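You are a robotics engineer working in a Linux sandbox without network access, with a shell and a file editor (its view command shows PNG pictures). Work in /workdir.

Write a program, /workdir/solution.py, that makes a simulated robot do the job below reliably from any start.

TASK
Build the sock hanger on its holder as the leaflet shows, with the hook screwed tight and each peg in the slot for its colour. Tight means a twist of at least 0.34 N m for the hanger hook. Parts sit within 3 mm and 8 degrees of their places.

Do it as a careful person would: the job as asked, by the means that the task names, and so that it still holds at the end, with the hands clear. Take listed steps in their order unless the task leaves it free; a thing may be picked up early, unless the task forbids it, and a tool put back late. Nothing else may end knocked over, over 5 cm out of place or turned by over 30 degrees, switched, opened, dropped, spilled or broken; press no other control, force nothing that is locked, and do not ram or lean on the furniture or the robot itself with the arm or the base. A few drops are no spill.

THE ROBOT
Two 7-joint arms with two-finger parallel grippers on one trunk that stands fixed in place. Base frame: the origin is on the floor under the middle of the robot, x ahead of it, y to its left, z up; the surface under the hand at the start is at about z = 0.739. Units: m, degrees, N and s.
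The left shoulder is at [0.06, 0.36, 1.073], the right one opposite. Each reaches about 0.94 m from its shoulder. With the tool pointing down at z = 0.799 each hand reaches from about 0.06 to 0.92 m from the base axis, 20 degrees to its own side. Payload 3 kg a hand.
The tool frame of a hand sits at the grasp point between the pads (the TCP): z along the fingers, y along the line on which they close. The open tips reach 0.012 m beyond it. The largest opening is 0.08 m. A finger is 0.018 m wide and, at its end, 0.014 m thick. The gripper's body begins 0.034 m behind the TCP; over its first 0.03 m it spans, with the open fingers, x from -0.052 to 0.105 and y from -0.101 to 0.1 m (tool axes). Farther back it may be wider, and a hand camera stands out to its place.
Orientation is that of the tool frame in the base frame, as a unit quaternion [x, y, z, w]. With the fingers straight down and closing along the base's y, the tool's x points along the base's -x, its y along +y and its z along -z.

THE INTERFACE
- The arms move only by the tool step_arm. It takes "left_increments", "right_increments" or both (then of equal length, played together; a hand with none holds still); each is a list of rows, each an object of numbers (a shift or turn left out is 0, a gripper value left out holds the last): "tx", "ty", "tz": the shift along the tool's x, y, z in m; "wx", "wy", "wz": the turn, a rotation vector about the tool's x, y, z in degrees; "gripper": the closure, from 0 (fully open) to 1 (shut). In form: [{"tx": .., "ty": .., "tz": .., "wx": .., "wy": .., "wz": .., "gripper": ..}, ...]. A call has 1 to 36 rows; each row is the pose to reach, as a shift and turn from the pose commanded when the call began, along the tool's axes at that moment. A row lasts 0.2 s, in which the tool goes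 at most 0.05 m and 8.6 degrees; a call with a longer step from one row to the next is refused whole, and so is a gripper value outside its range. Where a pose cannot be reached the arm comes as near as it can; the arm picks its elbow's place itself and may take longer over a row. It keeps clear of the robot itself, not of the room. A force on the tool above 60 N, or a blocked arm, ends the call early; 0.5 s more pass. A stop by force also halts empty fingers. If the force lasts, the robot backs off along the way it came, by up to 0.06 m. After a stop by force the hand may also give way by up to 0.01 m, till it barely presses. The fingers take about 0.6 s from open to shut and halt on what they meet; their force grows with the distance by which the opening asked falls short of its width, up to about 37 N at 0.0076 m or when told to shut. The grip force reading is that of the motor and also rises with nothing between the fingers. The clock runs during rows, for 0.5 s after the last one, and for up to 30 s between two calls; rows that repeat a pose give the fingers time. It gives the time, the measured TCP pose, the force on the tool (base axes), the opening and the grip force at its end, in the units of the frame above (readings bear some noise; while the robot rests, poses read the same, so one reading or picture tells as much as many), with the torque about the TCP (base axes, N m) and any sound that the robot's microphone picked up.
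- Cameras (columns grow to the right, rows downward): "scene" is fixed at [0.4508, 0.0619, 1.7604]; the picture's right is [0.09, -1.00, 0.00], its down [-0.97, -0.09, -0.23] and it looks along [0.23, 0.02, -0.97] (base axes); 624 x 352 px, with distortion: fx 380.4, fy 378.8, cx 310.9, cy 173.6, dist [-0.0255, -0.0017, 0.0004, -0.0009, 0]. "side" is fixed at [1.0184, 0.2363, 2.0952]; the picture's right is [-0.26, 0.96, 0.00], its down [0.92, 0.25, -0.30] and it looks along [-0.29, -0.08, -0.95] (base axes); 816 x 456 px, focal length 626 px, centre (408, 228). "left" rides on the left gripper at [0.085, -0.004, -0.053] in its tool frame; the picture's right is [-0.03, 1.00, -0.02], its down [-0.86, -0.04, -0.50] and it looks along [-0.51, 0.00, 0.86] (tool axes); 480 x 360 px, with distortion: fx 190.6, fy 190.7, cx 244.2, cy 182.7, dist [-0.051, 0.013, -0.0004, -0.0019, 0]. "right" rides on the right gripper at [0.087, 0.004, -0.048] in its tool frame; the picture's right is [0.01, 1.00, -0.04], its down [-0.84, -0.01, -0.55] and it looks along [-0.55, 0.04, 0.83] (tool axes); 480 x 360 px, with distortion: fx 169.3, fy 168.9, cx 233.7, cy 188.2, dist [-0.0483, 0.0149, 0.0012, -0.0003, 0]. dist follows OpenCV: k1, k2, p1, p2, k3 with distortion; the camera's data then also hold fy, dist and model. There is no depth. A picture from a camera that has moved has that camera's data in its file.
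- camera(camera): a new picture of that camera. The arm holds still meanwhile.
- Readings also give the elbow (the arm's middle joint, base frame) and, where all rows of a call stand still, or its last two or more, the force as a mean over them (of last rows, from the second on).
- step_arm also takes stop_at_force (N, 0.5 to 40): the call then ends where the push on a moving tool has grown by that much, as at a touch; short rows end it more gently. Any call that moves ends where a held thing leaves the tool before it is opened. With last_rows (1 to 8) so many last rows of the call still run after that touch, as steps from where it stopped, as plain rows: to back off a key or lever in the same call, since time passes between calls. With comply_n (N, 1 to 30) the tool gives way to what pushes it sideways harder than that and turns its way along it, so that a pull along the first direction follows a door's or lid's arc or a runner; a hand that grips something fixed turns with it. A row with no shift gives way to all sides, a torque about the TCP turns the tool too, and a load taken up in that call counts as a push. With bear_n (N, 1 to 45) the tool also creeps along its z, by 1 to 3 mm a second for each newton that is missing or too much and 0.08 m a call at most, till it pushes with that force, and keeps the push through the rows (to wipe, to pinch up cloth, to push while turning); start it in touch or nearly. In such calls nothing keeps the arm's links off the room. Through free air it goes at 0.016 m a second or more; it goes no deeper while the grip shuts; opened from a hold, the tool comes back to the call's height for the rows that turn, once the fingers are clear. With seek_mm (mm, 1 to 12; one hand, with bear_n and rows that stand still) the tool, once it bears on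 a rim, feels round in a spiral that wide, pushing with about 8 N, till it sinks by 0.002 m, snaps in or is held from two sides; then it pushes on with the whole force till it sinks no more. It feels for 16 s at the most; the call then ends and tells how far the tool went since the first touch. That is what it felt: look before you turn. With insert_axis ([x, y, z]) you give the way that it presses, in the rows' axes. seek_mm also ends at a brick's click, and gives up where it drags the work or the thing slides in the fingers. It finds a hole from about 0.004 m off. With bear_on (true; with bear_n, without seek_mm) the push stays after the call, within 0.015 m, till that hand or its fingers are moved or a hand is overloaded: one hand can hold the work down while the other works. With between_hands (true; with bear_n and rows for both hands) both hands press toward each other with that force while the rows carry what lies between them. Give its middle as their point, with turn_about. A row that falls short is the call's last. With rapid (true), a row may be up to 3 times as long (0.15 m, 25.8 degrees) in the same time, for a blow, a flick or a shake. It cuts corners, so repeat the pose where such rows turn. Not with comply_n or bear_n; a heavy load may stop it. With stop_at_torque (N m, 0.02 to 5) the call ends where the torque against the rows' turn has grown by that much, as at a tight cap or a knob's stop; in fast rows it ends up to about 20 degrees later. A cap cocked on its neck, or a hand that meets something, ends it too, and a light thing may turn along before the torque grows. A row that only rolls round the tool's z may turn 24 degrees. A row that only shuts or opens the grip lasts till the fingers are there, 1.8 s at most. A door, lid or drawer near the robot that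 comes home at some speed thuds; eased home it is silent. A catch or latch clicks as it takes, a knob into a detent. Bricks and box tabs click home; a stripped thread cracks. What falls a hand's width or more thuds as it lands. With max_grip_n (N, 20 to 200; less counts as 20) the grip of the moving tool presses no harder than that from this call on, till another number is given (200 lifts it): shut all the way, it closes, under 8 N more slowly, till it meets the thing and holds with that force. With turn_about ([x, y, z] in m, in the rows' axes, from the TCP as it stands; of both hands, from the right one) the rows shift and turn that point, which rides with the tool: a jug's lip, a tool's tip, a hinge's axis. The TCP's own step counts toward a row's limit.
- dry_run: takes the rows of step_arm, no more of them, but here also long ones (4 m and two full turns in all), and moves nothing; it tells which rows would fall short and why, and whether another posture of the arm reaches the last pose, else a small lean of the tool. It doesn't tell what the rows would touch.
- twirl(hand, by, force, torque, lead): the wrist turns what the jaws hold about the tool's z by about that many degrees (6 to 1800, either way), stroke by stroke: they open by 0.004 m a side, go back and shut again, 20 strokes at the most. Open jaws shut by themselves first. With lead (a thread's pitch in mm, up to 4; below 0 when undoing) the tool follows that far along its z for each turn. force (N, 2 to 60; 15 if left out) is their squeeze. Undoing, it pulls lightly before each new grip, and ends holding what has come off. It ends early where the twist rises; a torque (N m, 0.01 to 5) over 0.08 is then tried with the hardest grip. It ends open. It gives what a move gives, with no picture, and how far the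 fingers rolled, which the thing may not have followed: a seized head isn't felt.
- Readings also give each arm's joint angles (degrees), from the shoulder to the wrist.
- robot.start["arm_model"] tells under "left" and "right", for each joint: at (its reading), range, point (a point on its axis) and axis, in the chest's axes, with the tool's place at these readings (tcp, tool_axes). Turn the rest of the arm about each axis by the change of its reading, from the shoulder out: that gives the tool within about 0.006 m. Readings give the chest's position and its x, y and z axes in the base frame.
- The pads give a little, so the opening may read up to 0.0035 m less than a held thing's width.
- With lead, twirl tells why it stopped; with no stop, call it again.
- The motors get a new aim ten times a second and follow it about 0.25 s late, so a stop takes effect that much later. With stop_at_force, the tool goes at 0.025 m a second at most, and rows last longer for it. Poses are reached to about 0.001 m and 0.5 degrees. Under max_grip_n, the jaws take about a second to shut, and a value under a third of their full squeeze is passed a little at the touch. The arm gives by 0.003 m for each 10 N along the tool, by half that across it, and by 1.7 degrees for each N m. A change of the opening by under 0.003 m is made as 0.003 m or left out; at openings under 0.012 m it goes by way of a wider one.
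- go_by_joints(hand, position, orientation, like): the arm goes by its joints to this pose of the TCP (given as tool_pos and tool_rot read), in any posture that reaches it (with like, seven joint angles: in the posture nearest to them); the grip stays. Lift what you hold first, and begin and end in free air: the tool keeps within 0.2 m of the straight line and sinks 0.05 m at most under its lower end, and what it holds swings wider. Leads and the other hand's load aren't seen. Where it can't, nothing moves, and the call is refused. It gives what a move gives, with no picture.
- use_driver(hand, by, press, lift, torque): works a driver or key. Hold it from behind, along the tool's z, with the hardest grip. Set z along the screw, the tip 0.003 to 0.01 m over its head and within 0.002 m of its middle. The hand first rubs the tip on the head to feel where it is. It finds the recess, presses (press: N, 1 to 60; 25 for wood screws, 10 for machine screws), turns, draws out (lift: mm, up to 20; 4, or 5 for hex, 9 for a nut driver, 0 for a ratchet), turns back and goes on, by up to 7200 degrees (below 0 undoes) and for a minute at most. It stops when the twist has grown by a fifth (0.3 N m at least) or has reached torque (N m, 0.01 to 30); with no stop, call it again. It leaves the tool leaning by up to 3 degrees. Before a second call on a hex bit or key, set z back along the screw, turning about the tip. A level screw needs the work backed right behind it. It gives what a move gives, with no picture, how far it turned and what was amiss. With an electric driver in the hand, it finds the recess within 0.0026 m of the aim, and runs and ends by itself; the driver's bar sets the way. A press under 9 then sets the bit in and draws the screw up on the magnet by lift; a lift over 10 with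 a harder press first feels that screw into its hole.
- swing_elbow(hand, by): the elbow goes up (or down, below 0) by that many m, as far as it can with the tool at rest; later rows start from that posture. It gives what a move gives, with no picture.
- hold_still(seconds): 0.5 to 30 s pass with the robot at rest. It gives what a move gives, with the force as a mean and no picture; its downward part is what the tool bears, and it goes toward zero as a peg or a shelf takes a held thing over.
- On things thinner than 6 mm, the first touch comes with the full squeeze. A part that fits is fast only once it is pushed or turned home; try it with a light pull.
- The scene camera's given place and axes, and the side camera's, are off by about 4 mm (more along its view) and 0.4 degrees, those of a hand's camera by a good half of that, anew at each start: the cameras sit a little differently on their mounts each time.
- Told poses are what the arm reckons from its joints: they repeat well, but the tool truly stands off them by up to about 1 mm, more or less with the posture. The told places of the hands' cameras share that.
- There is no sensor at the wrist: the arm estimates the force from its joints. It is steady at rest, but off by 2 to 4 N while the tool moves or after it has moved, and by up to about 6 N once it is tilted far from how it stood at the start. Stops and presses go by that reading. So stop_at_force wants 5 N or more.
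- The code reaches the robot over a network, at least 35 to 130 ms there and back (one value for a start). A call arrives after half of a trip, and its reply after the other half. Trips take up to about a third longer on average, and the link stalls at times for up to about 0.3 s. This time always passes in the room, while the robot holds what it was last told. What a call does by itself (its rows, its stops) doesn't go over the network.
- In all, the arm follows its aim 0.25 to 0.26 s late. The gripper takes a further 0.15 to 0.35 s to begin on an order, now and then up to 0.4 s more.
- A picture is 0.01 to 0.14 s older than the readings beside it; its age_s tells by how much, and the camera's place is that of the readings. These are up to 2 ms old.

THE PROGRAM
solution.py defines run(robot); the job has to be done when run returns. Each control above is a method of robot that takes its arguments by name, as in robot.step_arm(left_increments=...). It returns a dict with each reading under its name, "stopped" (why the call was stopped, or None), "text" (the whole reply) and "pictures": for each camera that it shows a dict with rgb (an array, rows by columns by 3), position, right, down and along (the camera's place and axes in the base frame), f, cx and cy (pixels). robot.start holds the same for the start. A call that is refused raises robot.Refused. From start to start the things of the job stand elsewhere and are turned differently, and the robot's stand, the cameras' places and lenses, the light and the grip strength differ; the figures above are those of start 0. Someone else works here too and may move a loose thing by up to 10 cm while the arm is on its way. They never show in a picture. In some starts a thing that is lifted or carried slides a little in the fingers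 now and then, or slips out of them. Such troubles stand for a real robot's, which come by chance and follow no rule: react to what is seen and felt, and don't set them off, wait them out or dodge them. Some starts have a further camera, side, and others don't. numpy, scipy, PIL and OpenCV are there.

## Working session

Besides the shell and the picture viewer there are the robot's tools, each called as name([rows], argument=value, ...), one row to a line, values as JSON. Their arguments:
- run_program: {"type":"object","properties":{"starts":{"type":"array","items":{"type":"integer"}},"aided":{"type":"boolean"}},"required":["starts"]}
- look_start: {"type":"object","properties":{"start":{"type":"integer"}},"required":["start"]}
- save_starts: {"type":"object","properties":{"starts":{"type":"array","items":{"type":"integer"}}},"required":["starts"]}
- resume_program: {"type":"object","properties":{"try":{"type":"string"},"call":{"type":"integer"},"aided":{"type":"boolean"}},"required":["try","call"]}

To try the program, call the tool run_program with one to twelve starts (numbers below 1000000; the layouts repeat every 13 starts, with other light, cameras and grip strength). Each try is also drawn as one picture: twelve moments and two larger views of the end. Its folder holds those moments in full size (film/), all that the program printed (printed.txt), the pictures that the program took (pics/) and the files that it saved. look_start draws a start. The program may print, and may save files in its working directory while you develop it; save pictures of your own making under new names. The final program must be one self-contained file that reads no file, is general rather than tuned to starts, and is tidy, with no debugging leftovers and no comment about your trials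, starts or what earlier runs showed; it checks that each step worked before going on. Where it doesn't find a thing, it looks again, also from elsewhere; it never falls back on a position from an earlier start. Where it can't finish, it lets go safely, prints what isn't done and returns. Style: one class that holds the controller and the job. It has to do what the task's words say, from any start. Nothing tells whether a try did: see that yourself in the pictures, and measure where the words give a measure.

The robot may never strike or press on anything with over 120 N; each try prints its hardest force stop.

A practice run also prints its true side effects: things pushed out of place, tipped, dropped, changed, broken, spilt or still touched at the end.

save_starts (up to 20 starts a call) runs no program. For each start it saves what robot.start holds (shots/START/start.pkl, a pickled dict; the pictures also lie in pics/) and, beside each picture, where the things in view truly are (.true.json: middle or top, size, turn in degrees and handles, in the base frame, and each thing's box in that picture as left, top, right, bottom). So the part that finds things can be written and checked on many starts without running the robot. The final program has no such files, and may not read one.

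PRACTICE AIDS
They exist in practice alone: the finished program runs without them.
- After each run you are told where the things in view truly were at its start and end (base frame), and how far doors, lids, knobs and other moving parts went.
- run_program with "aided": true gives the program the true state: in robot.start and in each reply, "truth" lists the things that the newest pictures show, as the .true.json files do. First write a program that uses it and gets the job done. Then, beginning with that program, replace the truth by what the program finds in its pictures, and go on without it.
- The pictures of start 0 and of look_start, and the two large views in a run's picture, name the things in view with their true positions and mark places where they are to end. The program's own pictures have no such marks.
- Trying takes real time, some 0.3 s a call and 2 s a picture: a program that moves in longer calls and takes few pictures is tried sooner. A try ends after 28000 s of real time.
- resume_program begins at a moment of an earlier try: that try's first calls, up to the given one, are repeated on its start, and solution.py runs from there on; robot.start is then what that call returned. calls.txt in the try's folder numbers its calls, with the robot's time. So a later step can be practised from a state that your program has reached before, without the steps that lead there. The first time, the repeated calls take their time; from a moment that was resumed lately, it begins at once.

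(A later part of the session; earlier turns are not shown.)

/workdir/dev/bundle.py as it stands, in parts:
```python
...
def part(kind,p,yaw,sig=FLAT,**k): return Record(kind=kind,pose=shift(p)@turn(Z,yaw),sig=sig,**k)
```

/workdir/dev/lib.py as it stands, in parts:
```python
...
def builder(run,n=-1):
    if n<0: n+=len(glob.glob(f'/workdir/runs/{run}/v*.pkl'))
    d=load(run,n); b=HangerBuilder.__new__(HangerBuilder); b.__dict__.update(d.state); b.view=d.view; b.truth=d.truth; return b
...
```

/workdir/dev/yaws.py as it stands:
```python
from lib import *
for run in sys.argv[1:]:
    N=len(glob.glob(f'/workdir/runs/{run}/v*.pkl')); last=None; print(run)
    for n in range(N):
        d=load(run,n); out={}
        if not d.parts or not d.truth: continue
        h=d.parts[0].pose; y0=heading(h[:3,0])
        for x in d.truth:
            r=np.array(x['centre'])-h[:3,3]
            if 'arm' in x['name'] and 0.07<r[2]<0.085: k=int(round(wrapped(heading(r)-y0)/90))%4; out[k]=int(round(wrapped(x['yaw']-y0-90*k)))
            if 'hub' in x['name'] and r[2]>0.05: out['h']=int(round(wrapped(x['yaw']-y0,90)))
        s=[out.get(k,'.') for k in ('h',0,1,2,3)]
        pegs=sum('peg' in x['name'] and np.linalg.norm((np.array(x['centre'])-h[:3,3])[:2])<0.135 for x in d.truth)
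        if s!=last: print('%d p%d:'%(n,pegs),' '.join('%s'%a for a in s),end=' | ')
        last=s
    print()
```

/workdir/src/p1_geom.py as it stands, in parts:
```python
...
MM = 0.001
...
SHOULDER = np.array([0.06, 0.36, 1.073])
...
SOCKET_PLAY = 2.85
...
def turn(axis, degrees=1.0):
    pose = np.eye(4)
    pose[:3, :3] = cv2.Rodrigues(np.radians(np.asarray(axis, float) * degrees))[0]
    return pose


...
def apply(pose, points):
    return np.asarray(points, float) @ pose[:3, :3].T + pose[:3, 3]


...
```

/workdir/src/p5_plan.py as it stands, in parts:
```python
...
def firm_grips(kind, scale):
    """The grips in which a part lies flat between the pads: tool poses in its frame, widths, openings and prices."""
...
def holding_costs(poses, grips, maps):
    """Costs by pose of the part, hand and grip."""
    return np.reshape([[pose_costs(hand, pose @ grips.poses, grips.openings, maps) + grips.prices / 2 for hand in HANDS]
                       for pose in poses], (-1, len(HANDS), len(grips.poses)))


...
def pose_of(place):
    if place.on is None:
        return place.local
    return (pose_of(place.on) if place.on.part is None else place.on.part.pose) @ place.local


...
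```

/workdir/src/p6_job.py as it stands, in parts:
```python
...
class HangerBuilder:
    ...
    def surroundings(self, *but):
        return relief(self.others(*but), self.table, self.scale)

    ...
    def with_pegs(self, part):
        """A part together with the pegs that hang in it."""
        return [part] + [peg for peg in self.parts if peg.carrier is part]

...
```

```bash
cd /workdir && sed -i "s/s\/stop_at_force\/saf\/;/s\/stop_at_force\/saf\/; s\/ q \\\\[[^]]*\\\\]\/\/;/" dev/ln && N=$(grep -n "square_up" runs/023_start15/log.txt | head -1 | cut -d: -f1); dev/ln 023_start15 $N $((N+42)) 170 | grep -v "travel\|look_at"; cd dev; OMP_NUM_THREADS=1 python yaws.py 023_start15 023_start20 023_start23 023_start16 | sed 's/.*\(| [0-9]* p10\)/\1/' | cut -c1-700
```

```text
square_up
 #625 l 6r g80 [724.9 163.4 959.6] F [-1.0, 0.9, -1.1] Tz -0.02 w79.7/0 t1136 
 PIC 92 left
 refit holder 0.86 n120 /3 d [-0.1 0.4 -0. ] [ 0. 0. -0.1] (724.4 163.4 737.0|y49.8 t0.0) 
 refit arm 0.88 n246 /8 d [-0.4 -0.2 -0. ] [-0. 0. -0.1] (778.0 223.9 804.6|y48.8 t0.0) TRUE d[ 0. 1.1 -0.8] y49.0 t0
 refit arm 0.87 n225 /8 d [ 0.8 1.2 -0. ] [ 0. -0. -1.3] (665.6 218.4 804.6|y136.5 t0.0) TRUE d[ 0.4 0.6 -0.8] y137.0 t0
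 refit arm 0.81 n231 /8 d [-2. 1.6 0. ] [-0. 0. -1.6] (672.3 101.2 804.6|y-129.4 t0.0) TRUE d[-0.3 -0.2 -0.8] y-129.0 t0
 refit arm 0.85 n230 /8 d [-1.5 -1.2 -0. ] [-0. -0. -1.5] (785.3 110.2 804.6|y-40.7 t0.0) TRUE d[ 0.7 0.8 -0.8] y-41.0 t0
 swing arm 2
 #627 l 9r g36 [626.3 255.6 877.4] F [-1.7, 1.4, -0.8] Tz -0.09 w36.3/0 t1142 
 #628 l 1r {'saf': 12} [626.4 256.3 875.8] F [-2.8, 1.6, -1.5] Tz 0.01 w36.3/0 t1143 
 #629 l 1r g36 [626.4 256.2 875.9] F [-2.8, 1.6, -1.5] Tz 0.01 w36.3/0 t1144 
 #630 l 1r [626. 255.8 866.4] F [-1.5, -0.1, -0.7] Tz 0.05 w36.3/0 t1144 
 #631 l 9r {'saf': 9} [626.9 256. 826.2] F [-0.3, 1.4, -1.0] Tz 0.06 w36.3/0 t1147 
 #632 l 1r g22 [626.4 255.9 826.3] F [-1.2, 1.2, -1.7] Tz -0.05 w22.3/0 t1148 
 #633 l 5r {'saf': 10} [616.9 245.7 826.1] F [-1.2, 1.5, 0.2] Tz -0.08 w22.3/0 t1149 
 #634 l 5r {'saf': 10} [625.4 255.9 826.5] F [-3.2, 0.7, -1.7] Tz -0.04 w22.3/0 t1151 
 #635 l 3r {'saf': 10} [620.2 251.2 826.4] F [-2.2, 1.2, 1.1] Tz -0.04 w22.3/0 t1152 
 #636 l 1r g36 [620.2 251.2 826.4] F [-2.2, 0.9, 1.1] Tz -0.04 w36.3/0 t1153 
 #637 l 4r [620.1 251.2 870.2] F [0.3, -0.1, -1.1] Tz -0.09 w36.3/0 t1155 
 #638 l 9r g80 [724.5 162.6 959.2] F [-1.0, 1.4, -0.8] Tz -0.12 w79.9/0 t1157 
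 PIC 93 left
 refit holder 0.82 n112 /3 d [0.2 0.1 0. ] [ 0. -0. -0.1] (724.6 163.5 737.0|y49.7 t0.0) 
 refit arm 0.88 n244 /8 d [-1.7 1.7 -0. ] [ 0. -0. 1.9] (776.2 225.6 804.6|y50.6 t0.0) TRUE d[-0.2 0.4 -0.8] y51.0 t0
 refit arm 0.88 n221 /8 d [-2.4 -3. -0. ] [-0. -0. 2.9] (663.2 215.5 804.6|y139.4 t0.0) TRUE d[-0.2 0.5 -0.8] y139.0 t0
 refit arm 0.79 n227 /8 d [ 2.4 -2.2 0. ] [ 0. -0. 2.] (674.7 99.0 804.6|y-127.4 t0.0) TRUE d[-0.7 -0. -0.8] y-127.0 t0
 refit arm 0.89 n239 /8 d [ 2.3 1.8 -0. ] [-0. 0. 2.1] (787.6 112.0 804.6|y-38.7 t0.0) TRUE d[ 0.4 -0. -0.8] y-38.0 t0
 swing arm 3
 #640 l 10r g36 [641.6 55.4 877. ] F [0.1, 1.6, 0.1] Tz 0.13 w36.1/0 t1162 
023_start15
5 p0: . . . . . | 21 p0: 0 . . . . | 25 p0: 0 . . . 0 | 28 p0: 0 0 . . 0 | 31 p0: 0 0 -1 . 0 | 34 p0: 0 0 -1 0 0 | 46 p0: 1 -1 -2 0 -1 | 47 p0: -2 0 -1 0 0 | 48 p0: -2 0 -1 1 0 | 54 p1: -1 1 -3 1 0 | 57 p2: -1 1 -2 2 0 | 60 p3: 0 2 -1 3 2 | 75 p7: -2 0 -3 1 0 | 78 p8: -1 1 -2 2 0 | 82 p9: -1 1 -2 2 1 | 91 p11: -2 -1 -3 1 -1 | 93 p11: 0 1 -1 3 2 | 94 p11: 0 1 0 0 2 | 
023_start20
| 91 p10: -2 1 -1 1 1 | 94 p11: -2 0 -1 0 0 | 96 p11: 0 2 0 2 3 | 97 p11: 0 2 -1 -1 2 | 
023_start23
5 p0: . . . . . | 33 p0: 0 . . . . | 34 p0: 1 . . . . | 37 p0: 0 . . . . | 38 p0: 0 . . . 0 | 47 p0: 0 . . 0 0 | 50 p0: 0 . 0 0 0 | 59 p0: 0 0 1 0 0 | 63 p0: -2 0 1 0 1 | 64 p0: -2 1 1 0 1 | 65 p0: -2 1 0 0 1 | 67 p0: -2 1 0 0 2 | 95 p8: -1 1 1 0 2 | 98 p9: -1 2 1 0 2 | 107 p11: -1 2 1 1 2 | 109 p11: 0 3 2 2 0 | 110 p11: 0 0 2 1 0 | 112 p11: 0 0 0 0 0 | 113 p11: 1 1 0 1 0 | 
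023_start16
5 p0: . . . . . | 23 p0: 0 . . . . | 27 p0: 0 . . . 0 | 30 p0: 0 . . . 1 | 31 p0: 0 -1 . . 0 | 34 p0: -1 -1 0 . 0 | 37 p0: 0 -1 0 0 0 | 50 p0: -2 0 -1 0 0 | 51 p0: -1 0 0 0 -1 | 52 p0: 0 0 0 -1 -1 | 53 p0: -2 0 0 0 -2 | 54 p0: -2 0 1 0 -2 | 55 p0: -2 0 1 -1 -3 | 58 p1: -2 0 1 -1 -2 | 61 p2: -2 0 1 -1 -3 | 67 p4: -2 0 1 -1 -2 | 89 p11: -1 1 2 1 -2 | 92 p11: 0 1 2 1 -2 | 94 p11: 0 2 0 1 -2 | 95 p11: 0 0 -1 1 -2 | 96 p11: 0 0 -1 1 0 | 97 p11: 0 0 0 0 0 | 
```

```bash
cd /workdir && for r in 15 20; do grep -A1 "^ *swing" runs/023_start$r/log.txt | grep -v "^--" | cut -c1-60 | tr -s ' ' | tr '\n' ';'; echo; done; cd dev; OMP_NUM_THREADS=1 python - <<'EOF'
from lib import *
for run in ['023_start15','023_start20']:
    b=builder(run); grips=firm_grips('arm',b.scale)
    for seat in b.seats[1:5]:
        centre=pose_of(seat.on)
        poses = [centre @ turn(Z, angle) @ seat.local for angle in (SOCKET_PLAY, -SOCKET_PLAY, 0.3)]
        c=holding_costs([seat.part.pose]+poses,grips,b.surroundings(*b.with_pegs(seat.part))).max(0)
        end=apply(seat.part.pose,0.055*X)
        print(run,seat.name,[round(np.linalg.norm((end-SHOULDER*(1,s,1))[:2]),3) for s in (1,-1)],[(x,c[:,np.abs(grips.poses[:,0,3]-x*MM)<7.5*MM].min(1).round(1)) for x in (10,25,40,55)])
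EOF
```

```text
 swing arm 2; travel left (626.0 256.0 876.0|y136.5 t180.0) 0.0359; swing arm 3; travel left (641.6 55.7 876.0|y-127.4 t180.0) 0.0359; swing arm 4; look_at [0.7246 0.1634 0.817 ] 0.22 0 -10; swing arm 4; look_at [0.7245 0.1634 0.817 ] 0.22 0 -10; swing arm 4; look_at [0.7245 0.1633 0.817 ] 0.22 0 -10; swing arm 4; look_at [0.7244 0.1635 0.817 ] 0.22 0 -10; swing arm 4; look_at [0.7245 0.1634 0.817 ] 0.22 0 -10; swing arm 4; look_at [0.7243 0.163 0.817 ] 0.22 0 -10;
 swing arm 2; travel left (637.3 202.4 871.3|y140.5 t180.0) 0.03574; swing arm 3; travel left (661.6 7.8 871.3|y-125.4 t180.0) 0.03574; swing arm 4; look_at [0.7412 0.117 0.813 ] 0.22 0 -10; swing arm 4; look_at [0.7411 0.1167 0.813 ] 0.22 0 -10; swing arm 4; look_at [0.7411 0.1167 0.813 ] 0.22 0 -10; swing arm 4; look_at [0.7407 0.1169 0.813 ] 0.22 0 -10; swing arm 4; look_at [0.7408 0.1168 0.813 ] 0.22 0 -10; swing arm 4; look_at [0.7408 0.1167 0.813 ] 0.22 0 -10;
023_start15 arm 1 [np.float64(0.755), np.float64(0.979)] [(10, array([0.8, inf])), (25, array([1.2, inf])), (40, array([1.6, inf])), (55, array([1.9, inf]))]
023_start15 arm 2 [np.float64(0.572), np.float64(0.829)] [(10, array([0.8, inf])), (25, array([1.1, inf])), (40, array([1.5, inf])), (55, array([1.9, inf]))]
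023_start15 arm 3 [np.float64(0.651), np.float64(0.713)] [(10, array([1.3, 0.8])), (25, array([1.7, 1.1])), (40, array([2.1, 1.5])), (55, array([2.4, 1.9]))]
023_start15 arm 4 [np.float64(0.821), np.float64(0.887)] [(10, array([inf, inf])), (25, array([inf, inf])), (40, array([inf, inf])), (55, array([inf, inf]))]
023_start20 arm 1 [np.float64(0.773), np.float64(0.96)] [(10, array([0.8, inf])), (25, array([1.1, inf])), (40, array([1.9, inf])), (55, array([2.6, inf]))]
023_start20 arm 2 [np.float64(0.597), np.float64(0.804)] [(10, array([0.8, inf])), (25, array([1.1, inf])), (40, array([1.5, inf])), (55, array([1.9, inf]))]
023_start20 arm 3 [np.float64(0.691), np.float64(0.702)] [(10, array([1.3, 0.8])), (25, array([1.7, 1.1])), (40, array([2.1, 1.5])), (55, array([2.5, 1.9]))]
023_start20 arm 4 [np.float64(0.854), np.float64(0.884)] [(10, array([inf, inf])), (25, array([inf, inf])), (40, array([inf, inf])), (55, array([inf, inf]))]
```

```bash
cd /workdir && N=$(grep -n "=next_move.*peg" runs/023_start17/log.txt | head -1 | cut -d: -f1); dev/ln 023_start17 $N 900 165 | grep "next_move\|saf': [0-9][0-9.]\|saf': 7\|bear\|push_home\|=press\|refit peg\|refit arm" | grep -v "saf': 12}" | sed 's/grip(.*//' | head -64
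```

```text
 =next_move move[5.4 left peg/yellow(661.6 -226.4 813.7|y77.7 t0.0) 
 refit arm 0.94 n183 /8 d [-3.2 3.7 -0. ] [-0. 0. 3.5] (780.4 96.0 803.3|y53.4 t0.0) TRUE d[ 0.6 -0. -0.6] y53.0 t0
 refit arm 0.93 n182 /8 d [-0. 0.4 -0. ] [-0. 0. 0.] (780.3 96.4 803.3|y53.4 t0.0) TRUE d[ 0.7 -0.4 -0.6] y53.0 t0
 #290 l 11r {'saf': 7} [767.1 80.6 870.1] F [0.3, -0.9, 0.3] Tz -0.06 w17.7/38 t538 
 #291 l 5r {'saf': 36} [768. 79.8 856.2] F [-3.8, -1.0, 16.7] Tz -0.11 w17.7/38 t540 
 #292 l 10r {'saf': 19.3} [768. 79.2 842.7] F [-5.9, -1.5, 27.1] Tz -0.19 w17.7/38 t542 
 =press True 
 refit arm 0.88 n157 /8 d [ 0.9 -1. -0. ] [-0. 0. -0.4] (781.2 95.5 803.3|y53.0 t0.0) TRUE d[ 0.8 0.5 -0.6] y53.0 t0
 refit peg 0.66 n55 /8 d [0.1 0.7 0.6] [ 0.1 0.4 -0.6] (768.0 77.1 826.2|y53.0 t0.0) TRUE d[ 0. -0.1 -0.4] y54.0 t2
 =next_move move[4.1 right peg/yellow(706.3 -236.5 813.7|y77.5 t0.0) 
 refit arm 0.87 n188 /8 d [-0.3 0.1 -0. ] [0. 0. 0.5] (793.7 -22.0 803.3|y-39.4 t0.0) TRUE d[ 0.3 0. -0.6] y-39.0 t0
 #308 r 11r {'saf': 7} [775.8 -6.8 868.5] F [-0.1, 0.1, 3.5] Tz 0.33 w17.7/39 t574 
 #309 r 5r {'saf': 36} [777.7 -6.1 859.6] F [-2.4, -1.8, 23.2] Tz 0.02 w17.7/38 t576 
 #310 r 13r {'saf': 12.8} [778.4 -6. 841.7] F [-1.9, -0.1, 4.2] Tz 0.06 w17.7/38 t579 STOP r13 force
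 =press True 
 push_home peg/yellow(778.4 -6.7 826.0|y140.5 t0.6) yellow peg of arm 4
 #316 l 9r {'saf': 40} [777.8 -10.8 853.1] F [0.5, -0.1, 0.0] Tz -0.04 w0.0/30 t595 
 #317 l 5r {'saf': 40.0} [778.1 -11.1 850.8] F [-3.8, 2.2, 10.2] Tz 0.01 w0.0/29 t596 
 #318 l 4r {'saf': 29.8} [778.2 -11.4 850.5] F [-6.8, 3.3, 21.7] Tz 0.03 w0.0/30 t598 
 #319 l 4r {'saf': 18.3} [778.4 -11.4 850.3] F [-12.3, 5.8, 32.8] Tz 0.03 w0.0/30 t599 
 =press True 
 refit arm 0.00 n0 /8 d [0. 0. 0.] [0. 0. 0.] (793.7 -22.0 803.3|y-39.4 t0.0) TRUE d[ 2.3 2. -0.6] y-38.0 t0
 refit peg 0.00 n0 /8 d [0. 0. 0.] [0. 0. 0.] (778.4 -6.7 826.0|y140.5 t0.6) TRUE d[ 0.5 0.5 -0.3] y-36.0 t0
 refit arm 0.86 n127 /8 d [1.9 1.9 0. ] [-0. -0. 1.7] (795.6 -20.2 803.3|y-37.7 t0.0) TRUE d[ 0.4 0.2 -0.6] y-38.0 t0
 refit peg 0.88 n52 /8 d [-0.8 0.5 0.1] [ 0.4 0.8 -178.2] (777.6 -6.2 826.1|y-37.7 t0.0) TRUE d[ 1.4 0.2 -0.3] y-36.0 t0
 =next_move move[2.5 right peg/yellow(687.7 -322.2 813.7|y77.8 t0.0) 
 refit arm 0.94 n169 /8 d [ 1.4 0.8 -0. ] [ 0. -0. 0.8] (679.7 -32.5 803.3|y-128.8 t0.0) TRUE d[ 0.3 -0.5 -0.6] y-129.0 t0
 #337 r 11r {'saf': 7} [693.5 -15.2 868. ] F [1.6, -1.4, 1.5] Tz 0.18 w17.7/38 t633 
 #338 r 5r {'saf': 36} [696.8 -14.1 862.2] F [-1.2, -4.8, 27.7] Tz 0.11 w17.7/38 t634 
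 #339 r 14r {'saf': 8.3} [696.7 -14.5 841.4] F [-2.8, -2.0, -2.4] Tz 0.14 w17.7/38 t638 STOP r14 force
 =press True 
 push_home peg/yellow(697.1 -14.3 826.3|y-128.7 t0.7) yellow peg of arm 3
 #345 l 9r {'saf': 40} [693.8 -14.5 851.5] F [0.1, -0.4, 0.0] Tz -0.03 w0.0/29 t654 
 #346 l 5r {'saf': 40.0} [694.6 -15.2 850.8] F [-2.6, 1.8, 14.1] Tz -0.02 w0.0/30 t656 
 #347 l 5r {'saf': 25.9} [694.6 -16.7 849.5] F [-9.2, 3.5, 26.8] Tz 0.05 w0.0/30 t657 
 #348 l 4r {'saf': 13.2} [694.6 -17. 848.5] F [-12.0, 4.8, 37.3] Tz 0.12 w0.0/29 t658 
 =press True 
 refit arm 0.00 n0 /8 d [0. 0. 0.] [0. 0. 0.] (679.7 -32.5 803.3|y-128.8 t0.0) TRUE d[ 4.3 -3.5 -0.6] y-125.0 t0
 refit peg 0.00 n0 /8 d [0. 0. 0.] [0. 0. 0.] (697.1 -14.3 826.3|y-128.7 t0.7) TRUE d[-0.4 -2.8 -0.6] y54.0 t0
 refit arm 0.92 n177 /8 d [ 3.7 -3.4 0. ] [-0. 0. 4.3] (683.4 -35.9 803.3|y-124.6 t0.0) TRUE d[ 0.6 -0.1 -0.6] y-125.0 t0
 refit peg 0.93 n77 /8 d [-0.7 -2.8 -0.2] [-0.2 0.6 4.1] (696.4 -17.1 826.1|y-124.6 t0.0) TRUE d[ 0.6 0.1 -0.4] y54.0 t0
 =next_move move[2.0 right peg/yellow(810.0 -233.7 813.7|y74.5 t0.0) 
 refit arm 0.88 n191 /8 d [-2.3 -2.4 -0. ] [-0. -0. 3.1] (666.7 80.8 803.3|y142.6 t0.0) TRUE d[-0.7 0.2 -0.6] y142.0 t0
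 #365 r 11r {'saf': 7} [684.2 66.2 866.6] F [0.0, 1.6, 1.4] Tz 0.17 w17.7/38 t690 
 #366 r 5r {'saf': 36} [685.7 68.6 860.5] F [-4.8, -1.7, 27.4] Tz 0.23 w17.7/37 t691 
 #367 r 14r {'saf': 8.600000000000001} [685.5 68.4 852. ] F [0.7, 2.2, 0.0] Tz 0.19 w17.7/38 t693 STOP r6 force
 =press False 
 push_home peg/yellow(685.8 69.0 838.1|y142.6 t0.4) yellow peg of arm 2
 #371 r 9r {'saf': 40} [685.1 68. 861.9] F [-3.9, -3.2, 19.0] Tz 0.08 w0.0/29 t699 
 #372 r 10r {'saf': 21.0} [685.8 67.1 851.5] F [-8.9, -8.1, 33.2] Tz -0.14 w0.0/29 t702 
 #373 r 5r {'saf': 7.0} [686. 67.2 848.9] F [-0.9, 0.9, 5.1] Tz 0.09 w0.0/29 t703 STOP r4 force
 =press True 
 refit arm 0.85 n171 /8 d [1.7 2.4 0. ] [ 0. 0. -2.2] (668.4 83.2 803.3|y140.3 t0.0) TRUE d[-0.4 0.8 -0.6] y140.0 t0
 refit peg 0.80 n61 /8 d [ 0.2 -0.4 -12.1] [-0.4 -0. -2.3] (686.0 68.7 825.9|y140.3 t0.0) TRUE d[ 0. 0.3 -0.2] y141.0 t0
 =next_move move[10.1 right peg/blue(865.4 -204.0 813.7|y74.7 t0.0) 
```

```bash
cd /workdir; ls; wc src/*.py; cat dev/st; cat dev/ln; cat dev/ed.py; cat dev/debug.py
```

```text
dev
log.txt
pics
runs
shots
solution.py
src
src_v015
src_v020
start0
tmp
   151    712   5468 src/p1_geom.py
   244   1699  12503 src/p2_shapes.py
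   190   1234   9884 src/p3_vision.py
   448   3050  23942 src/p4_find.py
   313   2231  16702 src/p5_plan.py
   713   4516  39032 src/p6_job.py
  2059  13442 107531 total
#!/usr/bin/env python
"""st RUN... : one line story per run"""
import sys,re
for run in sys.argv[1:]:
    out=[]; pic=0
    for n,l in enumerate(open('/workdir/runs/%s/log.txt'%run.split('/')[-1])):
        l=l.strip()
        if l.startswith('PIC'): pic=l.split()[1]
        m=re.match(r'=next_move move\[([\d.]+) (\w)\w+ (\w+)/(\w+)\(.*?t([\d.]+)\).*final=(.*?)\]',l)
        if m: out.append('%s%s%.0f%s%s'%(m[3][:2],m[2].upper(),float(m[1]),'t%.0f'%float(m[5]) if float(m[5])>3 else '','>' if m[6]=='station' else ''))
        elif l.startswith('DROP'): out.append('DROP')
        elif 'left the tool' in l: out.append('SLIP')
        elif l.startswith('search'): out.append('S@%s'%pic)
        elif l.startswith('=search False'): out.append('LOST')
        elif re.match(r'=(pick|deliver|insert|sits|confirm|screw|square_up|travel) False',l): out.append('!%s:%d'%(l[1:4],n+1))
        elif re.match(r'(swing|push_home|feel_in|put_aside)',l): out.append(l[:4])
        elif 'Error' in l: out.append(l[:100])
    print(run[-8:],' '.join(out))
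#!/bin/bash
# ln RUN FROM TO [WIDTH]
sed -n "$2,$3p" runs/$1/log.txt | sed 's/{"[a-z]* joints allow[^}]*}//; s/  */ /g; s/stop_at_force/saf/; s/ q \[[^]]*\]//; s/stopped in row \([0-9]*\) ([a-z]* hand): the force on the tool changed.*/r\1 force/' | grep -v "=travel True\|=look_at\|^ *plan \|^ *confirm \|=confirm True\|^ *aim \|^ *let_go\|^ *insert \|^ *shows_colour\|=shows_colour T\|=reach_for T\|carry_out\|^ *pick \|^ *next_move\|=pick T\|^ *reach_for\|^ *press \|^ *sits \|^ *deliver\|^ *lift_out" | cut -c1-${4:-170}
def sub(f,a,b,n=1):
    f='/workdir/src/'+f if '/' not in f else f
    s=open(f).read(); assert a in s,('missing',a[:60]); assert n==0 or s.count(a)==n,('count',s.count(a),a[:60]); open(f,'w').write(s.replace(a,b))
def between(f,a,b,new):
    f='/workdir/src/'+f if '/' not in f else f
    s=open(f).read(); i=s.index(a); j=s.index(b,i+1); open(f,'w').write(s[:i]+new+s[j:])
G,S,V,F,P,J='p1_geom.py p2_shapes.py p3_vision.py p4_find.py p5_plan.py p6_job.py'.split()


# ======== DEV ONLY ========
import pickle, time, copy, traceback
np.set_printoptions(precision=4, suppress=True, linewidth=200)
_log = open("log.txt", "w"); _depth = [0]; _B = [None]; _n = [0]
def L(*a):
    print("  " * _depth[0] + " ".join(str(x) for x in a), file=_log, flush=True)
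def ps(p):
    return "(%.1f %.1f %.1f|y%.1f t%.1f)" % (*(p[:3, 3] * 1000), heading(p[:3, 0]), min(angle_between(p[:3, 2], Z), 999))
def brief(x):
    if isinstance(x, np.ndarray): return ps(x) if x.shape == (4, 4) else (str(x) if x.size < 7 else "arr")
    if isinstance(x, Record):
        if hasattr(x, "rgb"): return "view%s" % getattr(x, "n", "")
        if hasattr(x, "name"): return x.name
        if hasattr(x, "depth"): return "station"
        if hasattr(x, "grip"): return "move[%.1f %s %s grip%s end%s final=%s]" % (x.cost, x.hand, brief(x.part), ps(x.grip), ps(pose_of(x.place) @ x.way), getattr(x.place, "name", "station"))
        if hasattr(x, "kind"): return "%s/%s%s" % (x.kind, getattr(x, "colour", ""), ps(x.pose))
        return str({k: brief(v) for k, v in vars(x).items()})
    if isinstance(x, (list, tuple)): return "[" + ",".join(brief(y) for y in x) + "]" if len(x) < 7 and not (len(x) > 2 and hasattr(x[0], "kind")) else "[%d]" % len(x)
    if isinstance(x, float): return "%.4g" % x
    return str(x)
def wrap(name):
    f = getattr(HangerBuilder, name)
    def g(self, *a, **k):
        L(name, *[brief(x) for x in a], *["%s=%s" % (x, brief(y)) for x, y in k.items()]); _depth[0] += 1; t = time.process_time()
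        try: r = f(self, *a, **k)
        finally: _depth[0] -= 1
        t = time.process_time() - t
        if r is not None or t > 2: L("=" + name, brief(r), "cpu%.1f" % t if t > 2 else "")
        return r
    setattr(HangerBuilder, name, g)
QUIET = set("__init__ height_over push straighten tool opening play go rise others surroundings path_to arrived look plan hover with_pegs stations refit park grip holding free_parts built twist is_parked relax follow shows_colour taking_costs hemmed_in_by way_out rack_slots work build".split())
for _name, _f in list(vars(HangerBuilder).items()):
    if callable(_f) and _name not in QUIET: wrap(_name)
_look = HangerBuilder.look
def look(self, hand):
    v = _look(self, hand); v.n = _n[0]; _n[0] += 1
    pickle.dump(dict(view=v, parts=self.parts, scale=self.scale, table=self.table, truth=self.robot.truth, state={k: x for k, x in vars(self).items() if k not in ("robot", "reading")}), open("v%03d.pkl" % v.n, "wb"))
    L("PIC", v.n, hand); return v
HangerBuilder.look = look
_fit = fit
def fit(body, views, scale, freedom, *a, **k):
    import sys
    p0 = body[0].pose.copy(); r = _fit(body, views, scale, freedom, *a, **k)
    _shares.append((r.share, r.count))
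    if k.get("calibrate") and "self" in sys._getframe(1).f_locals:
        L("fit", body[0].kind, len(body), "share %.2f n%d" % (r.share, r.count), "d", (1000 * (body[0].pose - p0)[:3, 3]).round(1), rotation_of(body[0].pose @ inverse(p0)).round(1), ps(body[0].pose), true_of(body[0]))
        if k.get("calibrate"): L("scale %.4f" % r.scale, [((m[:3, 3] * 1000).round(1), rotation_of(m).round(2)) for m in _B[0].mounts.values()])
    return r
_shares = []
def said(name, part, p0):
    L(name, part.kind, "%.2f n%d /%d" % (*max(_shares), len(_shares)), "d", (1000 * (part.pose - p0)[:3, 3]).round(1), rotation_of(part.pose @ inverse(p0)).round(1), ps(part.pose), true_of(part))
_refit = HangerBuilder.refit
def refit(self, body, *a, **k):
    p0 = body[0].pose.copy(); _shares.clear(); r = _refit(self, body, *a, **k); said("refit", body[0], p0); return r
HangerBuilder.refit = refit
_mh = measure_held
def measure_held(part, view, *a, **k):
    _shares.clear(); r = _mh(part, view, *a, **k); said("held", new_part(part.kind, view.tool @ r), part.pose); return r
def true_of(part):
    T = [x for x in _B[0].robot.truth or [] if part.kind in x["name"]]
    if not T: return ""
    c = _B[0].scale * model(part.kind).corners; c = apply(part.pose, (c.min(0) + c.max(0)) / 2)
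    x = min(T, key=lambda x: np.linalg.norm(x["centre"] - c))
    return "TRUE d%s y%s t%s" % ((1000 * (x["centre"] - c)).round(1), x.get("yaw"), x.get("tilt"))
class Proxy:
    def __init__(s, r): s.r = r; s.start = r.start; s.Refused = r.Refused; s.truth = None; s.n = 0
    def __getattr__(s, name):
        def f(**k):
            d = getattr(s.r, name)(**k); s.n += 1
            if name == "camera": s.truth = d.get("truth"); return d
            if name == "dry_run": L("#%d dry" % s.n, d["text"][:150]); return d
            hs = [h for h in HANDS if h + "_increments" in k or k.get("hand") == h]
            for h in hs:
                rows = k.get(h + "_increments", [{}]); o = {a: b for a, b in k.items() if "increments" not in a}
                L("#%d %s %s %dr" % (s.n, name if name != "step_arm" else "", h[0], len(rows)), "g%.0f" % (80 - 80 * rows[-1]["gripper"]) if "gripper" in rows[-1] else "", o or "",
                  (1000 * np.array(d[h + "_tool_pos"])).round(1), "F", d[h + "_ft_force"], "Tz", d[h + "_wrist_torque"][2], "w%.1f/%.0f" % (1000 * d[h + "_grip_width"], d[h + "_gripper_force"]),
                  "q", np.int32(d[h + "_joint angles"]), "t%.0f" % d["time_s"], ("STOP " + d["stopped"]) if d["stopped"] else "",
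                  {a: b for a, b in d.items() if a not in s.start and "mean force" not in a and a != "truth" and "joints allow" not in a} or "")
            return d
        return f
def run(robot):
    b = _B[0] = HangerBuilder(Proxy(robot))
    try: b.work()
    except Exception: L(traceback.format_exc()); print(traceback.format_exc()[-200:])
def restore(self, run, n):
    d = pickle.load(open("/workdir/runs/%s/v%03d.pkl" % (run, n), "rb"))
    if "state" in d:
        self.__dict__.update(d["state"])
        for p in self.parts:
            if not hasattr(p, "carrier"): p.carrier = p.rack
        return
    v = d["view"]; self.parts, self.scale, self.table = d["parts"], d["scale"], d["table"]
    self.mounts[v.hand][:] = v.mount; self.balances[v.hand][:] = v.balance; self.holder = self.parts[0]
```

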